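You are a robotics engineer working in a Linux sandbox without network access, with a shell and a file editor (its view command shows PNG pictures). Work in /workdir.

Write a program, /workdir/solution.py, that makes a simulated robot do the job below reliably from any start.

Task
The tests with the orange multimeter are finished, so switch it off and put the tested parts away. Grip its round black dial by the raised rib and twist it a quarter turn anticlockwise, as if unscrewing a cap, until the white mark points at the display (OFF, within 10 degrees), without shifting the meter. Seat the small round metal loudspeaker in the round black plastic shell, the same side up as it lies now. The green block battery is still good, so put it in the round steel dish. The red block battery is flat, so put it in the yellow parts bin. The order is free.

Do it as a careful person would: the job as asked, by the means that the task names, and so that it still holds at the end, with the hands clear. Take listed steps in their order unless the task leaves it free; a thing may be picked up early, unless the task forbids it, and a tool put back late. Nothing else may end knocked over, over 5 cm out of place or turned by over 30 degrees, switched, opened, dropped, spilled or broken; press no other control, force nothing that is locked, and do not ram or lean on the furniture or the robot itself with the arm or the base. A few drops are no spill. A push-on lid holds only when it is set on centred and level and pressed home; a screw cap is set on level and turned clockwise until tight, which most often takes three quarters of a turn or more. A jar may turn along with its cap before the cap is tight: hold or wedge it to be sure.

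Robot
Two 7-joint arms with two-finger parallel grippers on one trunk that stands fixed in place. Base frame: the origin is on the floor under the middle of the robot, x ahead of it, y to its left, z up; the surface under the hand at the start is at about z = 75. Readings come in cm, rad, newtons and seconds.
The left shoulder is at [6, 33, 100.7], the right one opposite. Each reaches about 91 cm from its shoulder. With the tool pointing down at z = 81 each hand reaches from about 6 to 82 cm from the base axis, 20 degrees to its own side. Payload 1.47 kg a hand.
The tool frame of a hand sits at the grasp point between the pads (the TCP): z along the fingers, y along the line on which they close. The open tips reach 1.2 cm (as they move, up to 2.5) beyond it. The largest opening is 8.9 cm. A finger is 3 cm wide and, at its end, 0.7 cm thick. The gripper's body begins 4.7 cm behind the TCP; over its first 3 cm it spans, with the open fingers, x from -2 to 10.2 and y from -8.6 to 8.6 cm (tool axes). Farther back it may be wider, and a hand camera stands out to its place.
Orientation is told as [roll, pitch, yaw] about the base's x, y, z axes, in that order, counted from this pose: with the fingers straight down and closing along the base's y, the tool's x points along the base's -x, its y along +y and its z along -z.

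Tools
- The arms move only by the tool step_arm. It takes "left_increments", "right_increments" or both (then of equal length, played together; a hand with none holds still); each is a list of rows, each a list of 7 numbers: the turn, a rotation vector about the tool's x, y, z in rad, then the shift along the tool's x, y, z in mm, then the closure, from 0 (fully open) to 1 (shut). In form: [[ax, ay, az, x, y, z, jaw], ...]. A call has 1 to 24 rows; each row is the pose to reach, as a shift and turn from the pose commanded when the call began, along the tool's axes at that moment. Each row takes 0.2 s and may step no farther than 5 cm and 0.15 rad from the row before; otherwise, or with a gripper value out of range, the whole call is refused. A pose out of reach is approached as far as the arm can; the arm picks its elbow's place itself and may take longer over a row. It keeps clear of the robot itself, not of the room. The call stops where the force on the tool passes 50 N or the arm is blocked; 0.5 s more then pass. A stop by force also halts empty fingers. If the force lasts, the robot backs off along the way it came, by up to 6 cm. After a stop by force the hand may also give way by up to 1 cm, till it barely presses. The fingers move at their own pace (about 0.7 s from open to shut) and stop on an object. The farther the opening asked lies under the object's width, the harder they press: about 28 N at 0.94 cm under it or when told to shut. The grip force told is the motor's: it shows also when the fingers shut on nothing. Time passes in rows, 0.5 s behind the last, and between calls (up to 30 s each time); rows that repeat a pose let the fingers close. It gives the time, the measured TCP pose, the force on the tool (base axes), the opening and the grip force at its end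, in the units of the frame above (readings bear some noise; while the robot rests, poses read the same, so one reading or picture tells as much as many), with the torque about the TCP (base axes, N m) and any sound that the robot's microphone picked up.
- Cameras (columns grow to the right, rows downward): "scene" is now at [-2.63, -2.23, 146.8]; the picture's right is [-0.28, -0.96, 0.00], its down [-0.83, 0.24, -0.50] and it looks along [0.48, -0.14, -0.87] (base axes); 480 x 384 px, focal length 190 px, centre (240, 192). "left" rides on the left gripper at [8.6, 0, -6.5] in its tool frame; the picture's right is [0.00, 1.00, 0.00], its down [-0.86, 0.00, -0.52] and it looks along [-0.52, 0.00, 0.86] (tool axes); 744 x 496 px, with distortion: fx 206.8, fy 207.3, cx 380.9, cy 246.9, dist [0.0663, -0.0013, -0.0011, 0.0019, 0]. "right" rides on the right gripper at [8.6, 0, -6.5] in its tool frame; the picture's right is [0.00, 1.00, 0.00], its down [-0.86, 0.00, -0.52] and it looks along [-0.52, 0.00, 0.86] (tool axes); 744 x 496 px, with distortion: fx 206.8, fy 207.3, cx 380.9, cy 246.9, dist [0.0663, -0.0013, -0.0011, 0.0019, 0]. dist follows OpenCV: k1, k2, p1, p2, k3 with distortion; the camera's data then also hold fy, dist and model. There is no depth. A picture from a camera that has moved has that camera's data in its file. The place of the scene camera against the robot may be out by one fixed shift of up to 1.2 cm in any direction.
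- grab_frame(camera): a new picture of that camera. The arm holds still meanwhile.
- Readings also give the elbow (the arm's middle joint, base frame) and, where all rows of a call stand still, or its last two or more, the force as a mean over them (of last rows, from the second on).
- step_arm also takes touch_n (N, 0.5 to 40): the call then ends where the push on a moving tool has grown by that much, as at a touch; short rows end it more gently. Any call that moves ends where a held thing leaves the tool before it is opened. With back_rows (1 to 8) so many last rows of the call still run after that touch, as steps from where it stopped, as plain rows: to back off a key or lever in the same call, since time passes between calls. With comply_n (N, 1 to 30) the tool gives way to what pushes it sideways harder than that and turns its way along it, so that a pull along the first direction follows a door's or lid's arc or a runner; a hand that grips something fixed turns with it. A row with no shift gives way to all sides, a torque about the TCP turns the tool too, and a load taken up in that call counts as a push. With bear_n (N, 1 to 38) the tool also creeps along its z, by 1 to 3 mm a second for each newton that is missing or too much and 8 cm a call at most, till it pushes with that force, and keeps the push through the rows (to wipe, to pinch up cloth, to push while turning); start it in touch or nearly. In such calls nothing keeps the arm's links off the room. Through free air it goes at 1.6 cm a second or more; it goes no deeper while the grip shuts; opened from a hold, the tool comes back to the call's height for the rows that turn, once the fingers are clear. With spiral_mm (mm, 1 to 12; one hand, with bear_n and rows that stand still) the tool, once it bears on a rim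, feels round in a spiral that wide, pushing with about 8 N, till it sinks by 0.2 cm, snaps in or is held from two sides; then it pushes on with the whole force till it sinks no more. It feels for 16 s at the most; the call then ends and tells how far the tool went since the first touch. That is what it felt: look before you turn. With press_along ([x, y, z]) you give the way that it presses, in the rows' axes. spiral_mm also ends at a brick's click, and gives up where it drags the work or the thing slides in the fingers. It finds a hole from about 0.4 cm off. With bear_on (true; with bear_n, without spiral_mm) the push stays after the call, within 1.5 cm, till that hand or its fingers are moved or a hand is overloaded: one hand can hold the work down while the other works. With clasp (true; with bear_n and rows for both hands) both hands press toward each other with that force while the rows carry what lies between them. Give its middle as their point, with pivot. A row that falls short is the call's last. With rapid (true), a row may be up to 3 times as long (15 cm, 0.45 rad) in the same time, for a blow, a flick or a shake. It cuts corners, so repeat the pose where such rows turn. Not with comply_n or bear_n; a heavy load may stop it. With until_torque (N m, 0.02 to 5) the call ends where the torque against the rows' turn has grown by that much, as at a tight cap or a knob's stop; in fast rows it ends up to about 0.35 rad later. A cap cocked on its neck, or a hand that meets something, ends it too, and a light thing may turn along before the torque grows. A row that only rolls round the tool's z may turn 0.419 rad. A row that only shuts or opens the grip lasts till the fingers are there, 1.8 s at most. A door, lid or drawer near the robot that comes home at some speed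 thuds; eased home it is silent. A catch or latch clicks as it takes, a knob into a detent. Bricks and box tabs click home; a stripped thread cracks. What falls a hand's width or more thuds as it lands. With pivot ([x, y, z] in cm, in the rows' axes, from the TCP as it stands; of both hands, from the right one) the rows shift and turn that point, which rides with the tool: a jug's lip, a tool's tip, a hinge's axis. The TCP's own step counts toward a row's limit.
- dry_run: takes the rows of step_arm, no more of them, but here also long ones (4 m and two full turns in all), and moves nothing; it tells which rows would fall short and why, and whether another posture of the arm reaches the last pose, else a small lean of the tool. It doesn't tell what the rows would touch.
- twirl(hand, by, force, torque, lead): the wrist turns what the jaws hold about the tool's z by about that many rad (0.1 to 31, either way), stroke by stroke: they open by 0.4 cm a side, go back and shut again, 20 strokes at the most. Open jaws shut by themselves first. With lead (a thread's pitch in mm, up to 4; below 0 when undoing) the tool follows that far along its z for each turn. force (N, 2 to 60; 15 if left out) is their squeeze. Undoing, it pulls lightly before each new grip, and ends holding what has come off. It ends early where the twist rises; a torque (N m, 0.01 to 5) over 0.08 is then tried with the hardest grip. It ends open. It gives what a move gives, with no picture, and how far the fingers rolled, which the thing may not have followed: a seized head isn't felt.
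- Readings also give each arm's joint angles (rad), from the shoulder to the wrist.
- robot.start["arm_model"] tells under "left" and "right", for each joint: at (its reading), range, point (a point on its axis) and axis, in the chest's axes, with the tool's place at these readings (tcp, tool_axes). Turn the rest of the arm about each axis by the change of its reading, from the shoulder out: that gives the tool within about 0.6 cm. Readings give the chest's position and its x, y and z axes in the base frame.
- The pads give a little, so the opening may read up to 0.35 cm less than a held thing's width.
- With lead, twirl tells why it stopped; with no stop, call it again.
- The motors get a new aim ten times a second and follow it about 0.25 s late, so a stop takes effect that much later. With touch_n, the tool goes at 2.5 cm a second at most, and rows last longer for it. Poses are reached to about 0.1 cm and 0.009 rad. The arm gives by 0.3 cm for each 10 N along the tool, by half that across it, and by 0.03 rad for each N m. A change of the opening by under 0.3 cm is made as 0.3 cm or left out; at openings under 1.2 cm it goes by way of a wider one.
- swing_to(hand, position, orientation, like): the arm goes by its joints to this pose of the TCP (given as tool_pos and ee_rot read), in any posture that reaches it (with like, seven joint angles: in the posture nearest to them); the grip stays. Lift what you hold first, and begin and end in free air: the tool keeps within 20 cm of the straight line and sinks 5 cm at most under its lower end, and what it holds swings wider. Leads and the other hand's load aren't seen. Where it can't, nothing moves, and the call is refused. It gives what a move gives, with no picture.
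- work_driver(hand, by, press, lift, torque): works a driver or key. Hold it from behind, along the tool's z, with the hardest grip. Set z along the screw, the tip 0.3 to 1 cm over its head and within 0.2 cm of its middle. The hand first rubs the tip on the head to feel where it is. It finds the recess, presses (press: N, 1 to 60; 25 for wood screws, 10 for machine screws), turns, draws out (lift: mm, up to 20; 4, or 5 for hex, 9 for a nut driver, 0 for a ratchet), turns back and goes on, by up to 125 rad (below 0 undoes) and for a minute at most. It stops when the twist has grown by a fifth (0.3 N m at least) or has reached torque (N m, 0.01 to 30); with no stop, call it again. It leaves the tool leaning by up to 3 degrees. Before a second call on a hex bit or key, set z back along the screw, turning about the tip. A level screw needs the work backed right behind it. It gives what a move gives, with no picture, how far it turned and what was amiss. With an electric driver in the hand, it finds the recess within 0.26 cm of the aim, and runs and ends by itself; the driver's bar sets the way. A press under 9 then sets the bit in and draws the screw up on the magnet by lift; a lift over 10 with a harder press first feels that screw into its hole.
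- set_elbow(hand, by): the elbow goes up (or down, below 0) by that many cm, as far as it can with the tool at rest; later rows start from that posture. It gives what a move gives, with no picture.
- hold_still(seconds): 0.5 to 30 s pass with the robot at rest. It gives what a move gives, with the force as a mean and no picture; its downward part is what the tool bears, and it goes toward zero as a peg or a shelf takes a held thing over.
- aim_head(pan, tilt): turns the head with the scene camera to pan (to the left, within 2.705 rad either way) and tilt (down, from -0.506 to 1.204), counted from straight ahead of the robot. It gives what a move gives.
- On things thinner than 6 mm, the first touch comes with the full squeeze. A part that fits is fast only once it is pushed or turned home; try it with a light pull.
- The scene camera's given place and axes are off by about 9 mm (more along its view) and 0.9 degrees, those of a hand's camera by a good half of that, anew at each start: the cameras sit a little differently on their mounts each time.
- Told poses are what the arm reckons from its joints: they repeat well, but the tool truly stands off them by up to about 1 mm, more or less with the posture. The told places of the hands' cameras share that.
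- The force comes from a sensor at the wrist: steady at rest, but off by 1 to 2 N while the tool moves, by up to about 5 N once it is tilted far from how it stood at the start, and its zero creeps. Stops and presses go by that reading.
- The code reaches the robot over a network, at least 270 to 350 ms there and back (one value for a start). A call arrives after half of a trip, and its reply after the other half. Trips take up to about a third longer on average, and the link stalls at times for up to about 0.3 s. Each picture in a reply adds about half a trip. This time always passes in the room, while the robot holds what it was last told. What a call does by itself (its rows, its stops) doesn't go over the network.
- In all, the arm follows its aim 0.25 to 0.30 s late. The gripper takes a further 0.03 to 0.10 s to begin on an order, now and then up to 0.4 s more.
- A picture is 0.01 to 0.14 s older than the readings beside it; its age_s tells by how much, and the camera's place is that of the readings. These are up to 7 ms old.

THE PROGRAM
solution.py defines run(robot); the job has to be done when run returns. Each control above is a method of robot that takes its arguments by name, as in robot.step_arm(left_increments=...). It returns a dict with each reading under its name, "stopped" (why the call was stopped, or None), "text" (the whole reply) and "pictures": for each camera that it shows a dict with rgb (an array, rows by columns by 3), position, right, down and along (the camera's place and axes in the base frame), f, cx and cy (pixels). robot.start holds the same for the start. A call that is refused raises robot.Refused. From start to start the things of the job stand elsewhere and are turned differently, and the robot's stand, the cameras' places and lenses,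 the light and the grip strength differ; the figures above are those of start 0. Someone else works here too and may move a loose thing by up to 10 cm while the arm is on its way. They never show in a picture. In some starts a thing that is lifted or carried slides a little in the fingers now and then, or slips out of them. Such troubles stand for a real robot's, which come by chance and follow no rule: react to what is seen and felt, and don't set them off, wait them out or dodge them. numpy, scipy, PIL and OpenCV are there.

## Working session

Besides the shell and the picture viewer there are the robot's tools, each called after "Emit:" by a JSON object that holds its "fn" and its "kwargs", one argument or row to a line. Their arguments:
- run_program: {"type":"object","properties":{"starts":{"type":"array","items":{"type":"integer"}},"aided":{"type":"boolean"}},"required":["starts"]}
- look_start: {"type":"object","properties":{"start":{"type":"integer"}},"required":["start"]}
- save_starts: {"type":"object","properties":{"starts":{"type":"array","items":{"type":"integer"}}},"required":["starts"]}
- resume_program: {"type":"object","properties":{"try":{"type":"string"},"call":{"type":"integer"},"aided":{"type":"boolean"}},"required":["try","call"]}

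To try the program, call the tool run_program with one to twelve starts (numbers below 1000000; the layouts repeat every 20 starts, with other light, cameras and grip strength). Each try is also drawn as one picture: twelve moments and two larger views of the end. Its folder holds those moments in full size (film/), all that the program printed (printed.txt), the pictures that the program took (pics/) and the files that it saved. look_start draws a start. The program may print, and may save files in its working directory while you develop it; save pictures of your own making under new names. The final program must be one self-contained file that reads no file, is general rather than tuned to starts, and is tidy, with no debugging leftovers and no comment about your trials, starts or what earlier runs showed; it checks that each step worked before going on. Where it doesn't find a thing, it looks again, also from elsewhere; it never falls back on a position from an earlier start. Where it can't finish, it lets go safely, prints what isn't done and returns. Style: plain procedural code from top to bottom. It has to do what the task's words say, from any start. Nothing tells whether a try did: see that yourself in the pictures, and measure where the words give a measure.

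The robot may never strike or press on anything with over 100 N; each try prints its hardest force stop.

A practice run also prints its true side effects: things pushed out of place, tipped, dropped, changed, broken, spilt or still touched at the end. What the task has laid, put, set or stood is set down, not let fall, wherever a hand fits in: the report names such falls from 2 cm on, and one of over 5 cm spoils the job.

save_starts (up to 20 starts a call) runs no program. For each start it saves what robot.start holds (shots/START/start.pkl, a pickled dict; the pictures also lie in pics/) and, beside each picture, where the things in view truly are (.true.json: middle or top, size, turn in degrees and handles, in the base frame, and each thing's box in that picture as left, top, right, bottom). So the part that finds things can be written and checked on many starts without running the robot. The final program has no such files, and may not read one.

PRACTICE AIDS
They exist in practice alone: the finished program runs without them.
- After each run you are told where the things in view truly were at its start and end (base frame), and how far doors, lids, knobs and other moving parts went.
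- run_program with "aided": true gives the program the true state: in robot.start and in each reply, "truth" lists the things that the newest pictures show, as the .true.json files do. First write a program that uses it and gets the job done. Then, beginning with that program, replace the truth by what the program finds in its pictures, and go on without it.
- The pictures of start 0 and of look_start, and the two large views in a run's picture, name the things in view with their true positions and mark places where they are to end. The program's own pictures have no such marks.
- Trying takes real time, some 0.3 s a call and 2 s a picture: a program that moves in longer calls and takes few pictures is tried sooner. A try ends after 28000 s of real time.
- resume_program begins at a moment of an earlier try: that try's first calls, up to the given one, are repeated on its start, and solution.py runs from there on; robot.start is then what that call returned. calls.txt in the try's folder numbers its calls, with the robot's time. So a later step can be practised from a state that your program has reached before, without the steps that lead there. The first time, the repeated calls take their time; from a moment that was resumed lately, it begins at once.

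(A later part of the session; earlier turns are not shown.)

Emit:
{"fn": "run_program", "kwargs": {
  "starts": [321440,458762,570123,689904,712347,835568,946671,158895,267716,379937,481258,593379]
}}

```text
start 321440: the program ran to its end; ended at 333 s after 197 calls; force stops 0; side effects: none; picture: runs/019_start321440/film.png
truly, at the start (base frame, cm): multimeter dial middle [34.5, 30.0, 78.4], turned to 90.0 degrees (shut 0.0, open 90.0); spare loudspeaker middle [59.4, -18.2, 75.9], turned -13.0 degrees; round speaker shell middle [51.0, -4.0, 75.8], turned -90.0 degrees; green nine volt battery middle [31.7, -38.8, 75.8], turned 57.0 degrees; screw dish top [34.0, -12.7, 76.4], turned 10.0 degrees; red nine volt battery middle [42.6, -27.1, 75.8], turned 30.0 degrees; scrap box top [48.0, -39.0, 75.4], turned -90.0 degrees; black probe middle [45.0, 8.0, 75.7], turned 8.0 degrees; red probe middle [43.5, 4.5, 75.7], turned 8.0 degrees; small motor middle [47.7, 14.6, 76.0], turned -122.0 degrees; cut mains lead middle [45.0, 15.2, 75.4]; charging plug middle [59.2, 9.0, 75.3], turned 10.0 degrees; parts bin middle [48.0, -39.0, 81.2], turned -90.0 degrees; red test lead middle [31.2, 9.4, 75.7]; black test lead middle [32.3, 14.3, 75.9]; glue gun cord middle [51.8, 21.2, 75.7]
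truly, at the end (base frame, cm): multimeter dial middle [34.5, 30.0, 78.4], turned to -0.0 degrees (shut 0.0, open 90.0); spare loudspeaker middle [51.0, -4.0, 76.8], turned 16.0 degrees; round speaker shell middle [51.0, -4.0, 75.8], turned -90.0 degrees; green nine volt battery middle [33.7, -12.8, 77.2], turned 103.0 degrees; screw dish top [34.0, -12.7, 76.4], turned 10.0 degrees; red nine volt battery middle [45.6, -39.2, 76.2], turned 0.0 degrees; scrap box top [48.0, -39.0, 75.4], turned -90.0 degrees; parts bin middle [48.0, -39.0, 81.3], turned -90.0 degrees; meter hold button middle [39.6, 29.9, 78.3], slid to -0.0 (shut 0.0, open 0.2); black lead plug middle [30.0, 24.9, 79.0], turned -53.0 degrees; red lead plug middle [31.0, 23.5, 79.0], turned -53.0 degrees; multimeter middle [35.5, 30.7, 77.0], turned -53.0 degrees; power jack middle [38.1, 22.7, 75.4], turned -110.0 degrees; charging port board middle [42.7, 24.5, 75.2], turned -108.0 degrees; roll of clear tape middle [35.0, 19.2, 75.9], turned -90.0 degrees; blue screwdriver middle [46.3, 42.9, 75.9], turned 174.0 degrees
truly, parts that move: multimeter dial turns from 0 (shut) to 90 (open) degrees: 90 at the start, -0.4 to 90 on the way, -0 at the end; meter hold button slides from 0 (shut) to 2 (open) mm: -0 at the start, -0 to -0 on the way, -0 at the end; speaker key slides from 0 (shut) to 2 (open) mm: -0 at the start, -0 to -0 on the way, -0 at the end; socket board switch turns from -12 (shut) to 12 (open) degrees: -12 at the start, -12 to -12 on the way, -12 at the end
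The multimeter is off and the parts are put away.

start 458762: the program ran to its end; ended at 278 s after 169 calls; force stops 0; side effects: none; picture: runs/019_start458762/film.png
truly, at the start (base frame, cm): multimeter dial middle [29.5, 20.0, 78.4], turned to 90.0 degrees (shut 0.0, open 90.0); spare loudspeaker middle [55.0, -32.2, 75.9], turned -102.0 degrees; round speaker shell middle [46.0, -14.0, 75.8], turned -90.0 degrees; green nine volt battery middle [36.5, -37.3, 75.8], turned -144.0 degrees; screw dish top [33.4, -23.7, 76.4], turned -95.0 degrees; red nine volt battery middle [46.8, -25.8, 75.8], turned -93.0 degrees; scrap box top [43.0, -49.0, 75.4], turned -90.0 degrees; parts bin middle [43.0, -49.0, 81.2], turned -90.0 degrees; black probe middle [40.0, -2.0, 75.7], turned 8.0 degrees; small motor middle [42.7, 4.6, 76.0], turned -122.0 degrees; red probe middle [38.5, -5.5, 75.7], turned 8.0 degrees; charging plug middle [54.2, -1.0, 75.3], turned 10.0 degrees; cut mains lead middle [40.0, 5.2, 75.4]; glue gun cord middle [46.8, 11.2, 75.7]; phone charger middle [62.0, -10.4, 77.1], turned -70.0 degrees; charging cable middle [57.4, -17.0, 75.2]
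truly, at the end (base frame, cm): multimeter dial middle [29.5, 20.0, 78.4], turned to -0.1 degrees (shut 0.0, open 90.0); spare loudspeaker middle [46.0, -14.1, 76.8], turned -97.0 degrees; round speaker shell middle [46.0, -14.1, 75.8], turned -90.0 degrees; green nine volt battery middle [33.3, -24.0, 77.2], turned 155.0 degrees; screw dish top [33.4, -23.7, 76.4], turned -95.0 degrees; red nine volt battery middle [40.8, -49.2, 76.2], turned 180.0 degrees; scrap box top [43.0, -49.0, 75.4], turned -90.0 degrees; parts bin middle [43.0, -49.0, 81.3], turned -90.0 degrees; meter hold button middle [34.6, 19.9, 78.3], slid to -0.0 (shut 0.0, open 0.2); ribbon cable middle [45.0, 42.3, 76.9], its own corners [[42.1, 44.7, 76.2], [42.0, 40.1, 76.2], [46.6, 40.0, 78.8], [46.6, 44.6, 78.8]], 47% lying open; blue screwdriver middle [41.3, 32.9, 75.9], turned 174.0 degrees; telephone base middle [39.2, 44.9, 76.7], turned -91.0 degrees; multimeter middle [30.5, 20.7, 77.0], turned -53.0 degrees; telephone cover middle [52.2, 44.7, 77.9], turned -91.0 degrees; small spray bottle trigger middle [72.0, -51.9, 93.0], turned to -0.0 degrees (shut 0.0, open 20.0); glue gun middle [49.2, 20.0, 76.5], turned -68.0 degrees
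truly, parts that move: multimeter dial turns from 0 (shut) to 90 (open) degrees: 90 at the start, -0.3 to 90 on the way, -0.1 at the end; speaker key slides from 0 (shut) to 2 (open) mm: -0 at the start, -0 to -0 on the way, -0 at the end; meter hold button slides from 0 (shut) to 2 (open) mm: -0 at the start, -0 to -0 on the way, -0 at the end; glue gun trigger slides from 0 (shut) to 11 (open) mm: -0 at the start, -0 to -0 on the way, -0 at the end; redial key slides from 0 (shut) to 2 (open) mm: -0 at the start, -0 to -0 on the way, -0 at the end; pause key slides from 0 (shut) to 2 (open) mm: -0 at the start, -0 to -0 on the way, -0 at the end; hash key slides from 0 (shut) to 2 (open) mm: -0 at the start, -0 to -0 on the way, -0 at the end; zero key slides from 0 (shut) to 2 (open) mm: -0 at the start, -0 to -0 on the way, -0 at the end
The multimeter is off and the parts are put away.

start 570123: the program ran to its end; ended at 315 s after 194 calls; force stops 0; side effects: none; picture: runs/019_start570123/film.png
truly, at the start (base frame, cm): multimeter dial middle [34.5, 25.0, 78.4], turned to 90.0 degrees (shut 0.0, open 90.0); spare loudspeaker middle [53.9, -39.4, 75.9], turned -48.0 degrees; round speaker shell middle [50.7, -10.8, 75.8], turned -170.0 degrees; green nine volt battery middle [58.7, -29.0, 75.8], turned 169.0 degrees; screw dish top [36.1, -15.6, 76.4], turned -167.0 degrees; red nine volt battery middle [31.0, -27.9, 75.8], turned -174.0 degrees; scrap box top [34.5, -43.1, 75.4], turned 178.0 degrees; red probe middle [43.5, -0.5, 75.7], turned 8.0 degrees; black probe middle [45.0, 3.0, 75.7], turned 8.0 degrees; small motor middle [47.7, 9.6, 76.0], turned -122.0 degrees; charging plug middle [59.2, 4.0, 75.3], turned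 10.0 degrees; parts bin middle [34.5, -43.1, 81.2], turned 178.0 degrees; cut mains lead middle [45.0, 10.2, 75.4]; phone charger middle [67.0, -5.4, 77.1], turned -70.0 degrees; charging cable middle [62.4, -12.0, 75.2]; steel parts dish middle [36.1, -15.6, 77.1], turned -167.0 degrees
truly, at the end (base frame, cm): multimeter dial middle [34.5, 25.0, 78.4], turned to -0.2 degrees (shut 0.0, open 90.0); spare loudspeaker middle [50.7, -10.8, 76.8], turned -48.0 degrees; round speaker shell middle [50.7, -10.8, 75.8], turned -170.0 degrees; green nine volt battery middle [36.2, -15.1, 77.2], turned 169.0 degrees; screw dish top [36.1, -15.6, 76.4], turned -167.0 degrees; red nine volt battery middle [34.7, -44.0, 76.2], turned -92.0 degrees; scrap box top [34.5, -43.1, 75.4], turned 178.0 degrees; parts bin middle [34.5, -43.1, 81.3], turned 178.0 degrees; meter hold button middle [39.6, 24.9, 78.3], slid to -0.0 (shut 0.0, open 0.2); multimeter middle [35.5, 25.7, 77.0], turned -53.0 degrees; black lead plug middle [30.0, 19.9, 79.0], turned -53.0 degrees; red lead plug middle [31.1, 18.4, 79.0], turned -53.0 degrees; blue screwdriver middle [46.3, 37.9, 75.9], turned 174.0 degrees; charging port board middle [42.7, 19.5, 75.2], turned -108.0 degrees; power jack middle [38.1, 17.7, 75.4], turned -110.0 degrees; ribbon cable middle [50.0, 47.3, 76.9], its own corners [[47.1, 49.7, 76.2], [47.0, 45.1, 76.2], [51.6, 45.0, 78.8], [51.6, 49.6, 78.8]], 47% lying open
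truly, parts that move: multimeter dial turns from 0 (shut) to 90 (open) degrees: 90 at the start, -0.7 to 90 on the way, -0.2 at the end; meter hold button slides from 0 (shut) to 2 (open) mm: -0 at the start, -0 to -0 on the way, -0 at the end; glue gun trigger slides from 0 (shut) to 11 (open) mm: -0 at the start, -0 to -0 on the way, -0 at the end; speaker key slides from 0 (shut) to 2 (open) mm: -0 at the start, -0 to -0 on the way, -0 at the end; hash key slides from 0 (shut) to 2 (open) mm: -0 at the start, -0 to -0 on the way, -0 at the end; redial key slides from 0 (shut) to 2 (open) mm: -0 at the start, -0 to -0 on the way, -0 at the end; zero key slides from 0 (shut) to 2 (open) mm: -0 at the start, -0 to -0 on the way, -0 at the end
The multimeter is off and the parts are put away.

start 689904: the program ran to its end; ended at 263 s after 167 calls; force stops 0; side effects: none; picture: runs/019_start689904/film.png
truly, at the start (base frame, cm): multimeter dial middle [34.5, 30.0, 78.4], turned to 90.0 degrees (shut 0.0, open 90.0); spare loudspeaker middle [51.6, -17.9, 75.9], turned -165.0 degrees; round speaker shell middle [51.0, -4.0, 75.8], turned -90.0 degrees; green nine volt battery middle [55.3, -26.2, 75.8], turned 179.0 degrees; screw dish top [38.0, -12.0, 76.4], turned -90.0 degrees; red nine volt battery middle [48.1, -24.3, 75.8], turned -11.0 degrees; scrap box top [48.0, -39.0, 75.4], turned -90.0 degrees; parts bin middle [48.0, -39.0, 81.2], turned -90.0 degrees; red probe middle [43.5, 4.5, 75.7], turned 8.0 degrees; black probe middle [45.0, 8.0, 75.7], turned 8.0 degrees; red test lead middle [31.2, 9.4, 75.7]; small spray bottle trigger middle [77.0, -41.9, 93.0], turned to -0.0 degrees (shut 0.0, open 20.0); black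 test lead middle [32.3, 14.3, 75.9]; small motor middle [47.7, 14.6, 76.0], turned -122.0 degrees; steel parts dish middle [38.0, -12.0, 77.1], turned -90.0 degrees; cut mains lead middle [45.0, 15.2, 75.4]
truly, at the end (base frame, cm): multimeter dial middle [34.5, 30.0, 78.4], turned to -0.0 degrees (shut 0.0, open 90.0); spare loudspeaker middle [51.1, -4.0, 76.8], turned -140.0 degrees; round speaker shell middle [51.1, -4.0, 75.8], turned -90.0 degrees; green nine volt battery middle [38.5, -12.3, 77.2], turned -179.0 degrees; screw dish top [38.0, -12.0, 76.4], turned -90.0 degrees; red nine volt battery middle [45.6, -39.1, 76.2], turned 0.0 degrees; scrap box top [48.0, -39.0, 75.4], turned -90.0 degrees; parts bin middle [48.0, -39.0, 81.3], turned -90.0 degrees; meter hold button middle [39.5, 29.8, 78.3], slid to -0.0 (shut 0.0, open 0.2); black lead plug middle [29.9, 24.9, 79.0], turned -54.0 degrees; red lead plug middle [30.9, 23.5, 79.0], turned -54.0 degrees; multimeter middle [35.5, 30.7, 77.0], turned -54.0 degrees; power jack middle [38.1, 22.7, 75.4], turned -110.0 degrees; charging port board middle [42.7, 24.5, 75.2], turned -108.0 degrees; roll of clear tape middle [35.0, 19.2, 75.9], turned -90.0 degrees; blue screwdriver middle [46.3, 42.9, 75.9], turned 174.0 degrees
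truly, parts that move: multimeter dial turns from 0 (shut) to 90 (open) degrees: 90 at the start, -1.3 to 90 on the way, -0 at the end; small spray bottle trigger turns from 0 (shut) to 20 (open) degrees: -0 at the start, -0 to -0 on the way, -0 at the end; meter hold button slides from 0 (shut) to 2 (open) mm: -0 at the start, -0 to -0 on the way, -0 at the end; speaker key slides from 0 (shut) to 2 (open) mm: -0 at the start, -0 to -0 on the way, -0 at the end
The multimeter is off and the parts are put away.

start 712347: the program ran to its end; ended at 263 s after 161 calls; force stops 0; side effects: none; picture: runs/019_start712347/film.png
truly, at the start (base frame, cm): multimeter dial middle [34.5, 25.0, 78.4], turned to 90.0 degrees (shut 0.0, open 90.0); spare loudspeaker middle [59.2, -30.3, 75.9], turned 14.0 degrees; round speaker shell middle [51.0, -9.0, 75.8], turned -90.0 degrees; green nine volt battery middle [38.0, -27.5, 75.8], turned 1.0 degrees; screw dish top [38.0, -17.0, 76.4], turned -90.0 degrees; red nine volt battery middle [50.2, -17.8, 75.8], turned -157.0 degrees; scrap box top [38.3, -44.2, 75.4], turned 101.0 degrees; parts bin middle [38.3, -44.2, 81.2], turned 101.0 degrees; black probe middle [45.0, 3.0, 75.7], turned 8.0 degrees; small spray bottle trigger middle [77.0, -46.9, 93.0], turned to -0.0 degrees (shut 0.0, open 20.0); small motor middle [47.7, 9.6, 76.0], turned -122.0 degrees; red probe middle [43.5, -0.5, 75.7], turned 8.0 degrees; toothbrush middle [67.5, -38.0, 75.8], turned -82.0 degrees; cut mains lead middle [45.0, 10.2, 75.4]; charging plug middle [59.2, 4.0, 75.3], turned 10.0 degrees; small spray bottle middle [76.0, -44.0, 86.2], turned 110.0 degrees
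truly, at the end (base frame, cm): multimeter dial middle [34.5, 25.0, 78.4], turned to 0.0 degrees (shut 0.0, open 90.0); spare loudspeaker middle [51.1, -9.1, 76.8], turned 45.0 degrees; round speaker shell middle [51.1, -9.1, 75.8], turned -88.0 degrees; green nine volt battery middle [37.9, -16.7, 77.2], turned -28.0 degrees; screw dish top [38.0, -17.0, 76.4], turned -90.0 degrees; red nine volt battery middle [37.7, -44.2, 76.2], turned -169.0 degrees; scrap box top [38.3, -44.2, 75.4], turned 101.0 degrees; parts bin middle [38.3, -44.2, 81.3], turned 101.0 degrees; meter hold button middle [39.6, 25.0, 78.3], slid to -0.0 (shut 0.0, open 0.2); multimeter middle [35.5, 25.7, 77.0], turned -53.0 degrees; black lead plug middle [30.0, 19.9, 79.0], turned -53.0 degrees; red lead plug middle [31.1, 18.5, 79.0], turned -53.0 degrees; blue screwdriver middle [46.3, 37.9, 75.9], turned 174.0 degrees; power jack middle [38.1, 17.7, 75.4], turned -110.0 degrees; charging port board middle [42.7, 19.5, 75.2], turned -108.0 degrees; ribbon cable middle [50.0, 47.3, 76.9], its own corners [[47.1, 49.7, 76.2], [47.0, 45.1, 76.2], [51.6, 45.0, 78.8], [51.6, 49.6, 78.8]], 47% lying open
truly, parts that move: multimeter dial turns from 0 (shut) to 90 (open) degrees: 90 at the start, -0.6 to 90 on the way, 0 at the end; small spray bottle trigger turns from 0 (shut) to 20 (open) degrees: -0 at the start, -0 to -0 on the way, -0 at the end; meter hold button slides from 0 (shut) to 2 (open) mm: -0 at the start, -0 to -0 on the way, -0 at the end; glue gun trigger slides from 0 (shut) to 11 (open) mm: -0 at the start, -0 to -0 on the way, -0 at the end; speaker key slides from 0 (shut) to 2 (open) mm: -0 at the start, -0 to -0 on the way, -0 at the end; hash key slides from 0 (shut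) to 2 (open) mm: -0 at the start, -0 to -0 on the way, -0 at the end; redial key slides from 0 (shut) to 2 (open) mm: -0 at the start, -0 to -0 on the way, -0 at the end; zero key slides from 0 (shut) to 2 (open) mm: -0 at the start, -0 to -0 on the way, -0 at the end
The multimeter is off and the parts are put away.

start 835568: the program ran to its end; ended at 279 s after 168 calls; force stops 0; side effects: none; picture: runs/019_start835568/film.png
truly, at the start (base frame, cm): multimeter dial middle [34.5, 25.0, 78.4], turned to 90.0 degrees (shut 0.0, open 90.0); spare loudspeaker middle [56.7, -32.2, 75.9], turned 89.0 degrees; round speaker shell middle [47.5, -13.5, 75.8], turned -174.0 degrees; green nine volt battery middle [62.6, -38.3, 75.8], turned 92.0 degrees; screw dish top [34.4, -14.8, 76.4], turned 83.0 degrees; red nine volt battery middle [51.3, -20.9, 75.8], turned -149.0 degrees; scrap box top [48.0, -44.0, 75.4], turned -90.0 degrees; parts bin middle [48.0, -44.0, 81.2], turned -90.0 degrees; black probe middle [45.0, 3.0, 75.7], turned 8.0 degrees; red probe middle [43.5, -0.5, 75.7], turned 8.0 degrees; red test lead middle [31.2, 4.4, 75.7]; black test lead middle [32.3, 9.3, 75.9]; small motor middle [47.7, 9.6, 76.0], turned -122.0 degrees; red lead plug middle [31.1, 18.5, 79.0], turned -53.0 degrees; cut mains lead middle [45.0, 10.2, 75.4]; roll of clear tape middle [34.9, 14.2, 75.9], turned -90.0 degrees
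truly, at the end (base frame, cm): multimeter dial middle [34.5, 25.0, 78.4], turned to -0.2 degrees (shut 0.0, open 90.0); spare loudspeaker middle [47.6, -13.6, 76.8], turned 74.0 degrees; round speaker shell middle [47.6, -13.5, 75.8], turned -175.0 degrees; green nine volt battery middle [34.5, -15.2, 77.2], turned -115.0 degrees; screw dish top [34.4, -14.8, 76.4], turned 83.0 degrees; red nine volt battery middle [45.6, -44.3, 76.2], turned 179.0 degrees; scrap box top [48.0, -44.0, 75.4], turned -90.0 degrees; parts bin middle [48.0, -44.0, 81.3], turned -90.0 degrees; meter hold button middle [39.6, 25.0, 78.3], slid to -0.0 (shut 0.0, open 0.2); multimeter middle [35.5, 25.8, 77.0], turned -52.0 degrees; black lead plug middle [30.0, 19.9, 79.0], turned -52.0 degrees; red lead plug middle [31.1, 18.5, 79.0], turned -52.0 degrees; blue screwdriver middle [46.3, 37.9, 75.9], turned 174.0 degrees; charging port board middle [42.7, 19.5, 75.2], turned -108.0 degrees; power jack middle [38.1, 17.7, 75.4], turned -110.0 degrees; ribbon cable middle [50.0, 47.3, 76.9], its own corners [[47.0, 49.7, 76.2], [47.0, 45.1, 76.2], [51.5, 45.0, 78.8], [51.6, 49.6, 78.8]], 47% lying open
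truly, parts that move: multimeter dial turns from 0 (shut) to 90 (open) degrees: 90 at the start, -1 to 90 on the way, -0.2 at the end; meter hold button slides from 0 (shut) to 2 (open) mm: -0 at the start, -0 to -0 on the way, -0 at the end; glue gun trigger slides from 0 (shut) to 11 (open) mm: -0 at the start, -0 to -0 on the way, -0 at the end; speaker key slides from 0 (shut) to 2 (open) mm: -0 at the start, -0 to -0 on the way, -0 at the end; hash key slides from 0 (shut) to 2 (open) mm: -0 at the start, -0 to -0 on the way, -0 at the end; redial key slides from 0 (shut) to 2 (open) mm: -0 at the start, -0 to -0 on the way, -0 at the end; zero key slides from 0 (shut) to 2 (open) mm: -0 at the start, -0 to -0 on the way, -0 at the end; small spray bottle trigger turns from 0 (shut) to 20 (open) degrees: -0 at the start, -0 to -0 on the way, -0 at the end
The last look did not show the green battery
The multimeter is off and the parts are put away.

start 946671: the program ran to its end; ended at 292 s after 172 calls; force stops 0; side effects: none; picture: runs/019_start946671/film.png
truly, at the start (base frame, cm): multimeter dial middle [34.5, 30.0, 78.4], turned to 90.0 degrees (shut 0.0, open 90.0); spare loudspeaker middle [42.3, -24.5, 75.9], turned 170.0 degrees; round speaker shell middle [51.0, -4.0, 75.8], turned -90.0 degrees; green nine volt battery middle [29.9, -34.3, 75.8], turned 21.0 degrees; screw dish top [38.0, -12.0, 76.4], turned -90.0 degrees; red nine volt battery middle [50.3, -13.1, 75.8], turned 70.0 degrees; scrap box top [48.0, -39.0, 75.4], turned -90.0 degrees; parts bin middle [48.0, -39.0, 81.2], turned -90.0 degrees; black probe middle [45.0, 8.0, 75.7], turned 8.0 degrees; red probe middle [43.5, 4.5, 75.7], turned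 8.0 degrees; small motor middle [47.7, 14.6, 76.0], turned -122.0 degrees; cut mains lead middle [45.0, 15.2, 75.4]; charging plug middle [59.2, 9.0, 75.3], turned 10.0 degrees; small spray bottle trigger middle [77.0, -41.9, 93.0], turned to -0.0 degrees (shut 0.0, open 20.0); red test lead middle [31.2, 9.4, 75.7]; black test lead middle [32.3, 14.3, 75.9]
truly, at the end (base frame, cm): multimeter dial middle [34.6, 30.0, 78.4], turned to 0.1 degrees (shut 0.0, open 90.0); spare loudspeaker middle [51.1, -3.9, 76.8], turned 170.0 degrees; round speaker shell middle [51.0, -4.0, 75.8], turned -90.0 degrees; green nine volt battery middle [37.8, -11.8, 77.2], turned 157.0 degrees; screw dish top [38.0, -12.0, 76.4], turned -90.0 degrees; red nine volt battery middle [45.2, -38.9, 76.2], turned 0.0 degrees; scrap box top [48.0, -39.0, 75.4], turned -90.0 degrees; parts bin middle [48.0, -39.0, 81.3], turned -90.0 degrees; meter hold button middle [39.6, 29.9, 78.3], slid to -0.0 (shut 0.0, open 0.2); black lead plug middle [30.0, 24.9, 79.0], turned -53.0 degrees; red lead plug middle [31.1, 23.5, 79.0], turned -53.0 degrees; multimeter middle [35.5, 30.7, 77.0], turned -53.0 degrees; power jack middle [38.1, 22.7, 75.4], turned -110.0 degrees; charging port board middle [42.7, 24.5, 75.2], turned -108.0 degrees; roll of clear tape middle [35.0, 19.2, 75.9], turned -90.0 degrees; blue screwdriver middle [46.3, 42.9, 75.9], turned 174.0 degrees
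truly, parts that move: multimeter dial turns from 0 (shut) to 90 (open) degrees: 90 at the start, -1.2 to 90 on the way, 0.1 at the end; small spray bottle trigger turns from 0 (shut) to 20 (open) degrees: -0 at the start, -0 to -0 on the way, -0 at the end; meter hold button slides from 0 (shut) to 2 (open) mm: -0 at the start, -0 to -0 on the way, -0 at the end; speaker key slides from 0 (shut) to 2 (open) mm: -0 at the start, -0 to -0 on the way, -0 at the end
The multimeter is off and the parts are put away.

start 158895: the program ran to its end; ended at 313 s after 201 calls; force stops 0; side effects: none; picture: runs/019_start158895/film.png
truly, at the start (base frame, cm): multimeter dial middle [39.5, 25.0, 78.4], turned to 90.0 degrees (shut 0.0, open 90.0); spare loudspeaker middle [62.1, -29.2, 75.9], turned -178.0 degrees; round speaker shell middle [56.0, -9.0, 75.8], turned -90.0 degrees; green nine volt battery middle [35.6, -30.3, 75.8], turned 24.0 degrees; screw dish top [40.8, -15.9, 76.4], turned 72.0 degrees; red nine volt battery middle [45.5, -32.0, 75.8], turned 147.0 degrees; scrap box top [51.9, -46.7, 75.4], turned -105.0 degrees; parts bin middle [51.9, -46.7, 81.2], turned -105.0 degrees; black probe middle [50.0, 3.0, 75.7], turned 8.0 degrees; red probe middle [48.5, -0.5, 75.7], turned 8.0 degrees; small motor middle [52.7, 9.6, 76.0], turned -122.0 degrees; cut mains lead middle [50.0, 10.2, 75.4]; black test lead middle [37.3, 9.3, 75.9]; red test lead middle [36.2, 4.4, 75.7]; roll of clear tape middle [40.0, 14.2, 75.9], turned -90.0 degrees; red lead plug middle [36.1, 18.5, 79.0], turned -53.0 degrees
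truly, at the end (base frame, cm): multimeter dial middle [39.5, 25.1, 78.4], turned to -0.0 degrees (shut 0.0, open 90.0); spare loudspeaker middle [56.1, -9.0, 76.8], turned -142.0 degrees; round speaker shell middle [56.1, -9.0, 75.8], turned -90.0 degrees; green nine volt battery middle [41.1, -16.2, 77.2], turned 24.0 degrees; screw dish top [40.8, -15.9, 76.4], turned 72.0 degrees; red nine volt battery middle [49.5, -46.1, 76.2], turned 165.0 degrees; scrap box top [51.9, -46.7, 75.4], turned -105.0 degrees; parts bin middle [51.9, -46.7, 81.3], turned -105.0 degrees; black lead plug middle [35.0, 20.0, 79.0], turned -53.0 degrees; meter hold button middle [44.6, 25.0, 78.3], slid to -0.0 (shut 0.0, open 0.2); multimeter middle [40.5, 25.8, 77.0], turned -53.0 degrees; red lead plug middle [36.1, 18.5, 79.0], turned -53.0 degrees; power jack middle [43.1, 17.7, 75.4], turned -110.0 degrees; charging port board middle [47.7, 19.5, 75.2], turned -108.0 degrees; roll of clear tape middle [40.0, 14.2, 75.9], turned -90.0 degrees; blue screwdriver middle [51.3, 37.9, 75.9], turned 174.0 degrees
truly, parts that move: multimeter dial turns from 0 (shut) to 90 (open) degrees: 90 at the start, -1.1 to 90 on the way, -0 at the end; meter hold button slides from 0 (shut) to 2 (open) mm: -0 at the start, -0 to -0 on the way, -0 at the end; glue gun trigger slides from 0 (shut) to 11 (open) mm: -0 at the start, -0 to -0 on the way, -0 at the end; speaker key slides from 0 (shut) to 2 (open) mm: -0 at the start, -0 to -0 on the way, -0 at the end; hash key slides from 0 (shut) to 2 (open) mm: -0 at the start, -0 to -0 on the way, -0 at the end; redial key slides from 0 (shut) to 2 (open) mm: -0 at the start, -0 to -0 on the way, -0 at the end; small spray bottle trigger turns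 from 0 (shut) to 20 (open) degrees: -0 at the start, -0 to -0 on the way, -0 at the end
The multimeter is off and the parts are put away.

start 267716: the program ran to its end; ended at 269 s after 168 calls; force stops 0; side effects: none; picture: runs/019_start267716/film.png
truly, at the start (base frame, cm): multimeter dial middle [34.5, 30.0, 78.4], turned to 90.0 degrees (shut 0.0, open 90.0); spare loudspeaker middle [63.5, -18.9, 75.9], turned -94.0 degrees; round speaker shell middle [47.3, -5.1, 75.8], turned -97.0 degrees; green nine volt battery middle [31.6, -29.1, 75.8], turned 3.0 degrees; screw dish top [38.9, -18.8, 76.4], turned 177.0 degrees; red nine volt battery middle [54.6, -20.5, 75.8], turned 3.0 degrees; scrap box top [48.0, -39.0, 75.4], turned -90.0 degrees; parts bin middle [48.0, -39.0, 81.2], turned -90.0 degrees; red probe middle [43.5, 4.5, 75.7], turned 8.0 degrees; black probe middle [45.0, 8.0, 75.7], turned 8.0 degrees; small motor middle [47.7, 14.6, 76.0], turned -122.0 degrees; small spray bottle trigger middle [77.0, -41.9, 93.0], turned to -0.0 degrees (shut 0.0, open 20.0); cut mains lead middle [45.0, 15.2, 75.4]; charging plug middle [59.2, 9.0, 75.3], turned 10.0 degrees; red test lead middle [31.2, 9.4, 75.7]; phone charger middle [67.0, -0.4, 77.1], turned -70.0 degrees
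truly, at the end (base frame, cm): multimeter dial middle [34.5, 30.0, 78.4], turned to 0.2 degrees (shut 0.0, open 90.0); spare loudspeaker middle [47.4, -4.9, 76.8], turned -65.0 degrees; round speaker shell middle [47.4, -5.0, 75.8], turned -97.0 degrees; green nine volt battery middle [38.9, -18.4, 77.2], turned 2.0 degrees; screw dish top [38.9, -18.8, 76.4], turned 177.0 degrees; red nine volt battery middle [45.6, -39.0, 76.2], turned 0.0 degrees; scrap box top [48.0, -39.0, 75.4], turned -90.0 degrees; parts bin middle [48.0, -39.0, 81.3], turned -90.0 degrees; meter hold button middle [39.6, 29.9, 78.3], slid to -0.0 (shut 0.0, open 0.2); black lead plug middle [30.0, 24.9, 79.0], turned -53.0 degrees; red lead plug middle [31.1, 23.4, 79.0], turned -53.0 degrees; multimeter middle [35.5, 30.7, 77.0], turned -53.0 degrees; power jack middle [38.1, 22.7, 75.4], turned -110.0 degrees; charging port board middle [42.7, 24.5, 75.2], turned -108.0 degrees; roll of clear tape middle [35.0, 19.2, 75.9], turned -90.0 degrees; small spray bottle trigger middle [77.0, -41.9, 93.0], turned to -0.0 degrees (shut 0.0, open 20.0)
truly, parts that move: multimeter dial turns from 0 (shut) to 90 (open) degrees: 90 at the start, -0.7 to 90 on the way, 0.2 at the end; small spray bottle trigger turns from 0 (shut) to 20 (open) degrees: -0 at the start, -0 to -0 on the way, -0 at the end; meter hold button slides from 0 (shut) to 2 (open) mm: -0 at the start, -0 to -0 on the way, -0 at the end; speaker key slides from 0 (shut) to 2 (open) mm: -0 at the start, -0 to -0 on the way, -0 at the end; socket board switch turns from -12 (shut) to 12 (open) degrees: -12 at the start, -12 to -12 on the way, -12 at the end
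The multimeter is off and the parts are put away.

start 379937: the program ran to its end; ended at 278 s after 170 calls; force stops 0; side effects: none; picture: runs/019_start379937/film.png
truly, at the start (base frame, cm): multimeter dial middle [34.5, 30.0, 78.4], turned to 90.0 degrees (shut 0.0, open 90.0); spare loudspeaker middle [59.4, -25.0, 75.9], turned -162.0 degrees; round speaker shell middle [49.9, -4.1, 75.8], turned 75.0 degrees; green nine volt battery middle [31.9, -37.2, 75.8], turned -155.0 degrees; screw dish top [36.4, -8.4, 76.4], turned 175.0 degrees; red nine volt battery middle [49.0, -12.9, 75.8], turned 161.0 degrees; scrap box top [48.0, -39.0, 75.4], turned -90.0 degrees; parts bin middle [48.0, -39.0, 81.2], turned -90.0 degrees; red probe middle [43.5, 4.5, 75.7], turned 8.0 degrees; black probe middle [45.0, 8.0, 75.7], turned 8.0 degrees; small spray bottle trigger middle [77.0, -41.9, 93.0], turned to -0.0 degrees (shut 0.0, open 20.0); small motor middle [47.7, 14.6, 76.0], turned -122.0 degrees; steel parts dish middle [36.4, -8.4, 77.1], turned 175.0 degrees; cut mains lead middle [45.0, 15.2, 75.4]; charging plug middle [59.2, 9.0, 75.3], turned 10.0 degrees; small spray bottle middle [76.0, -39.0, 86.2], turned 110.0 degrees
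truly, at the end (base frame, cm): multimeter dial middle [34.5, 30.0, 78.4], turned to 0.1 degrees (shut 0.0, open 90.0); spare loudspeaker middle [49.8, -4.2, 76.8], turned -90.0 degrees; round speaker shell middle [49.8, -4.2, 75.8], turned 75.0 degrees; green nine volt battery middle [35.9, -8.6, 77.2], turned 12.0 degrees; screw dish top [36.4, -8.4, 76.4], turned 175.0 degrees; red nine volt battery middle [45.6, -39.2, 76.2], turned -180.0 degrees; scrap box top [48.0, -39.0, 75.4], turned -90.0 degrees; parts bin middle [48.0, -39.0, 81.3], turned -90.0 degrees; meter hold button middle [39.6, 30.0, 78.3], slid to -0.0 (shut 0.0, open 0.2); black lead plug middle [30.0, 24.9, 79.0], turned -53.0 degrees; red lead plug middle [31.1, 23.5, 79.0], turned -53.0 degrees; multimeter middle [35.5, 30.7, 77.0], turned -53.0 degrees; power jack middle [38.1, 22.7, 75.4], turned -110.0 degrees; charging port board middle [42.7, 24.5, 75.2], turned -108.0 degrees; roll of clear tape middle [35.0, 19.2, 75.9], turned -90.0 degrees; small spray bottle trigger middle [77.0, -41.9, 93.0], turned to -0.0 degrees (shut 0.0, open 20.0)
truly, parts that move: multimeter dial turns from 0 (shut) to 90 (open) degrees: 90 at the start, -1 to 90 on the way, 0.1 at the end; small spray bottle trigger turns from 0 (shut) to 20 (open) degrees: -0 at the start, -0 to -0 on the way, -0 at the end; meter hold button slides from 0 (shut) to 2 (open) mm: -0 at the start, -0 to -0 on the way, -0 at the end; speaker key slides from 0 (shut) to 2 (open) mm: -0 at the start, -0 to -0 on the way, -0 at the end
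The last look did not show the green battery
The multimeter is off and the parts are put away.

start 481258: the program ran to its end; ended at 272 s after 169 calls; force stops 0; side effects: none; picture: runs/019_start481258/film.png
truly, at the start (base frame, cm): multimeter dial middle [34.5, 20.0, 78.4], turned to 90.0 degrees (shut 0.0, open 90.0); spare loudspeaker middle [57.8, -43.8, 75.9], turned 96.0 degrees; round speaker shell middle [51.0, -14.0, 75.8], turned -90.0 degrees; green nine volt battery middle [51.8, -34.4, 75.8], turned -6.0 degrees; screw dish top [36.6, -26.7, 76.4], turned -3.0 degrees; red nine volt battery middle [52.3, -24.8, 75.8], turned 115.0 degrees; scrap box top [40.9, -49.2, 75.4], turned 90.0 degrees; parts bin middle [40.9, -49.2, 81.2], turned 90.0 degrees; red probe middle [43.5, -5.5, 75.7], turned 8.0 degrees; black probe middle [45.0, -2.0, 75.7], turned 8.0 degrees; red test lead middle [31.2, -0.6, 75.7]; black test lead middle [32.3, 4.3, 75.9]; small motor middle [47.7, 4.6, 76.0], turned -122.0 degrees; cut mains lead middle [45.0, 5.2, 75.4]; red lead plug middle [31.1, 13.5, 79.0], turned -53.0 degrees; roll of clear tape middle [35.0, 9.2, 75.9], turned -90.0 degrees
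truly, at the end (base frame, cm): multimeter dial middle [34.5, 20.0, 78.4], turned to 0.2 degrees (shut 0.0, open 90.0); spare loudspeaker middle [51.2, -14.0, 76.8], turned 104.0 degrees; round speaker shell middle [51.1, -14.0, 75.8], turned -90.0 degrees; green nine volt battery middle [36.7, -26.3, 77.2], turned -65.0 degrees; screw dish top [36.6, -26.7, 76.4], turned -3.0 degrees; red nine volt battery middle [40.2, -49.2, 76.2], turned 179.0 degrees; scrap box top [40.9, -49.2, 75.4], turned 90.0 degrees; parts bin middle [40.9, -49.2, 81.3], turned 90.0 degrees; speaker key middle [51.0, 38.4, 80.4], slid to -0.0 (shut 0.0, open 0.2); meter hold button middle [39.6, 20.0, 78.3], slid to -0.0 (shut 0.0, open 0.2); multimeter middle [35.5, 20.8, 77.0], turned -53.0 degrees; telephone base middle [44.2, 44.9, 76.7], turned -91.0 degrees; ribbon cable middle [50.0, 42.3, 76.9], its own corners [[47.1, 44.7, 76.2], [47.0, 40.1, 76.2], [51.6, 40.0, 78.8], [51.6, 44.6, 78.8]], 47% lying open; black lead plug middle [30.0, 14.9, 79.0], turned -53.0 degrees; blue screwdriver middle [46.3, 32.9, 75.9], turned 174.0 degrees; red lead plug middle [31.1, 13.5, 79.0], turned -53.0 degrees
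truly, parts that move: multimeter dial turns from 0 (shut) to 90 (open) degrees: 90 at the start, -0.9 to 90 on the way, 0.2 at the end; meter hold button slides from 0 (shut) to 2 (open) mm: -0 at the start, -0 to -0 on the way, -0 at the end; speaker key slides from 0 (shut) to 2 (open) mm: -0 at the start, -0 to -0 on the way, -0 at the end; redial key slides from 0 (shut) to 2 (open) mm: -0 at the start, -0 to -0 on the way, -0 at the end; glue gun trigger slides from 0 (shut) to 11 (open) mm: -0 at the start, -0 to -0 on the way, -0 at the end; hash key slides from 0 (shut) to 2 (open) mm: -0 at the start, -0 to -0 on the way, -0 at the end; pause key slides from 0 (shut) to 2 (open) mm: -0 at the start, -0 to -0 on the way, -0 at the end; zero key slides from 0 (shut) to 2 (open) mm: -0 at the start, -0 to -0 on the way, -0 at the end
The multimeter is off and the parts are put away.

start 593379: the program ran to its end; ended at 283 s after 172 calls; force stops 0; side effects: none; picture: runs/019_start593379/film.png
truly, at the start (base frame, cm): multimeter dial middle [29.5, 25.0, 78.4], turned to 90.0 degrees (shut 0.0, open 90.0); spare loudspeaker middle [51.6, -29.5, 75.9], turned 87.0 degrees; round speaker shell middle [46.0, -9.0, 75.8], turned -90.0 degrees; green nine volt battery middle [25.5, -30.0, 75.8], turned 101.0 degrees; screw dish top [30.7, -15.0, 76.4], turned 169.0 degrees; red nine volt battery middle [33.4, -32.3, 75.8], turned 123.0 degrees; scrap box top [42.3, -46.9, 75.4], turned -76.0 degrees; parts bin middle [42.3, -46.9, 81.2], turned -76.0 degrees; red probe middle [38.5, -0.5, 75.7], turned 8.0 degrees; black probe middle [40.0, 3.0, 75.7], turned 8.0 degrees; small motor middle [42.7, 9.6, 76.0], turned -122.0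 degrees; steel parts dish middle [30.7, -15.0, 77.1], turned 169.0 degrees; small spray bottle trigger middle [72.0, -46.9, 93.0], turned to -0.0 degrees (shut 0.0, open 20.0); cut mains lead middle [40.0, 10.2, 75.4]; red test lead middle [26.2, 4.4, 75.7]; black test lead middle [27.3, 9.3, 75.9]
truly, at the end (base frame, cm): multimeter dial middle [29.5, 25.0, 78.4], turned to -0.1 degrees (shut 0.0, open 90.0); spare loudspeaker middle [46.1, -8.9, 76.8], turned 112.0 degrees; round speaker shell middle [46.1, -9.0, 75.8], turned -90.0 degrees; green nine volt battery middle [30.4, -15.5, 77.2], turned 100.0 degrees; screw dish top [30.7, -15.0, 76.4], turned 169.0 degrees; red nine volt battery middle [40.2, -47.6, 76.2], turned 14.0 degrees; scrap box top [42.3, -46.9, 75.4], turned -76.0 degrees; parts bin middle [42.3, -46.9, 81.3], turned -76.0 degrees; meter hold button middle [34.6, 24.9, 78.3], slid to -0.0 (shut 0.0, open 0.2); multimeter middle [30.5, 25.7, 77.0], turned -53.0 degrees; blue screwdriver middle [41.3, 37.9, 75.9], turned 174.0 degrees; black lead plug middle [25.0, 19.9, 79.0], turned -53.0 degrees; red lead plug middle [26.0, 18.4, 79.0], turned -53.0 degrees; glue gun middle [49.2, 25.0, 76.5], turned -68.0 degrees; ribbon cable middle [45.0, 47.3, 76.9], its own corners [[42.0, 49.7, 76.2], [42.0, 45.1, 76.2], [46.5, 45.0, 78.8], [46.6, 49.6, 78.8]], 47% lying open; glue gun trigger middle [49.5, 26.0, 76.5], slid to -0.0 (shut 0.0, open 1.1)
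truly, parts that move: multimeter dial turns from 0 (shut) to 90 (open) degrees: 90 at the start, -0.4 to 90 on the way, -0.1 at the end; small spray bottle trigger turns from 0 (shut) to 20 (open) degrees: -0 at the start, -0 to -0 on the way, -0 at the end; meter hold button slides from 0 (shut) to 2 (open) mm: -0 at the start, -0 to -0 on the way, -0 at the end; glue gun trigger slides from 0 (shut) to 11 (open) mm: -0 at the start, -0 to -0 on the way, -0 at the end; speaker key slides from 0 (shut) to 2 (open) mm: -0 at the start, -0 to -0 on the way, -0 at the end; redial key slides from 0 (shut) to 2 (open) mm: -0 at the start, -0 to -0 on the way, -0 at the end; pause key slides from 0 (shut) to 2 (open) mm: -0 at the start, -0 to -0 on the way, -0 at the end; nine key slides from 0 (shut) to 2 (open) mm: -0 at the start, -0 to -0 on the way, -0 at the end
The multimeter is off and the parts are put away.
```

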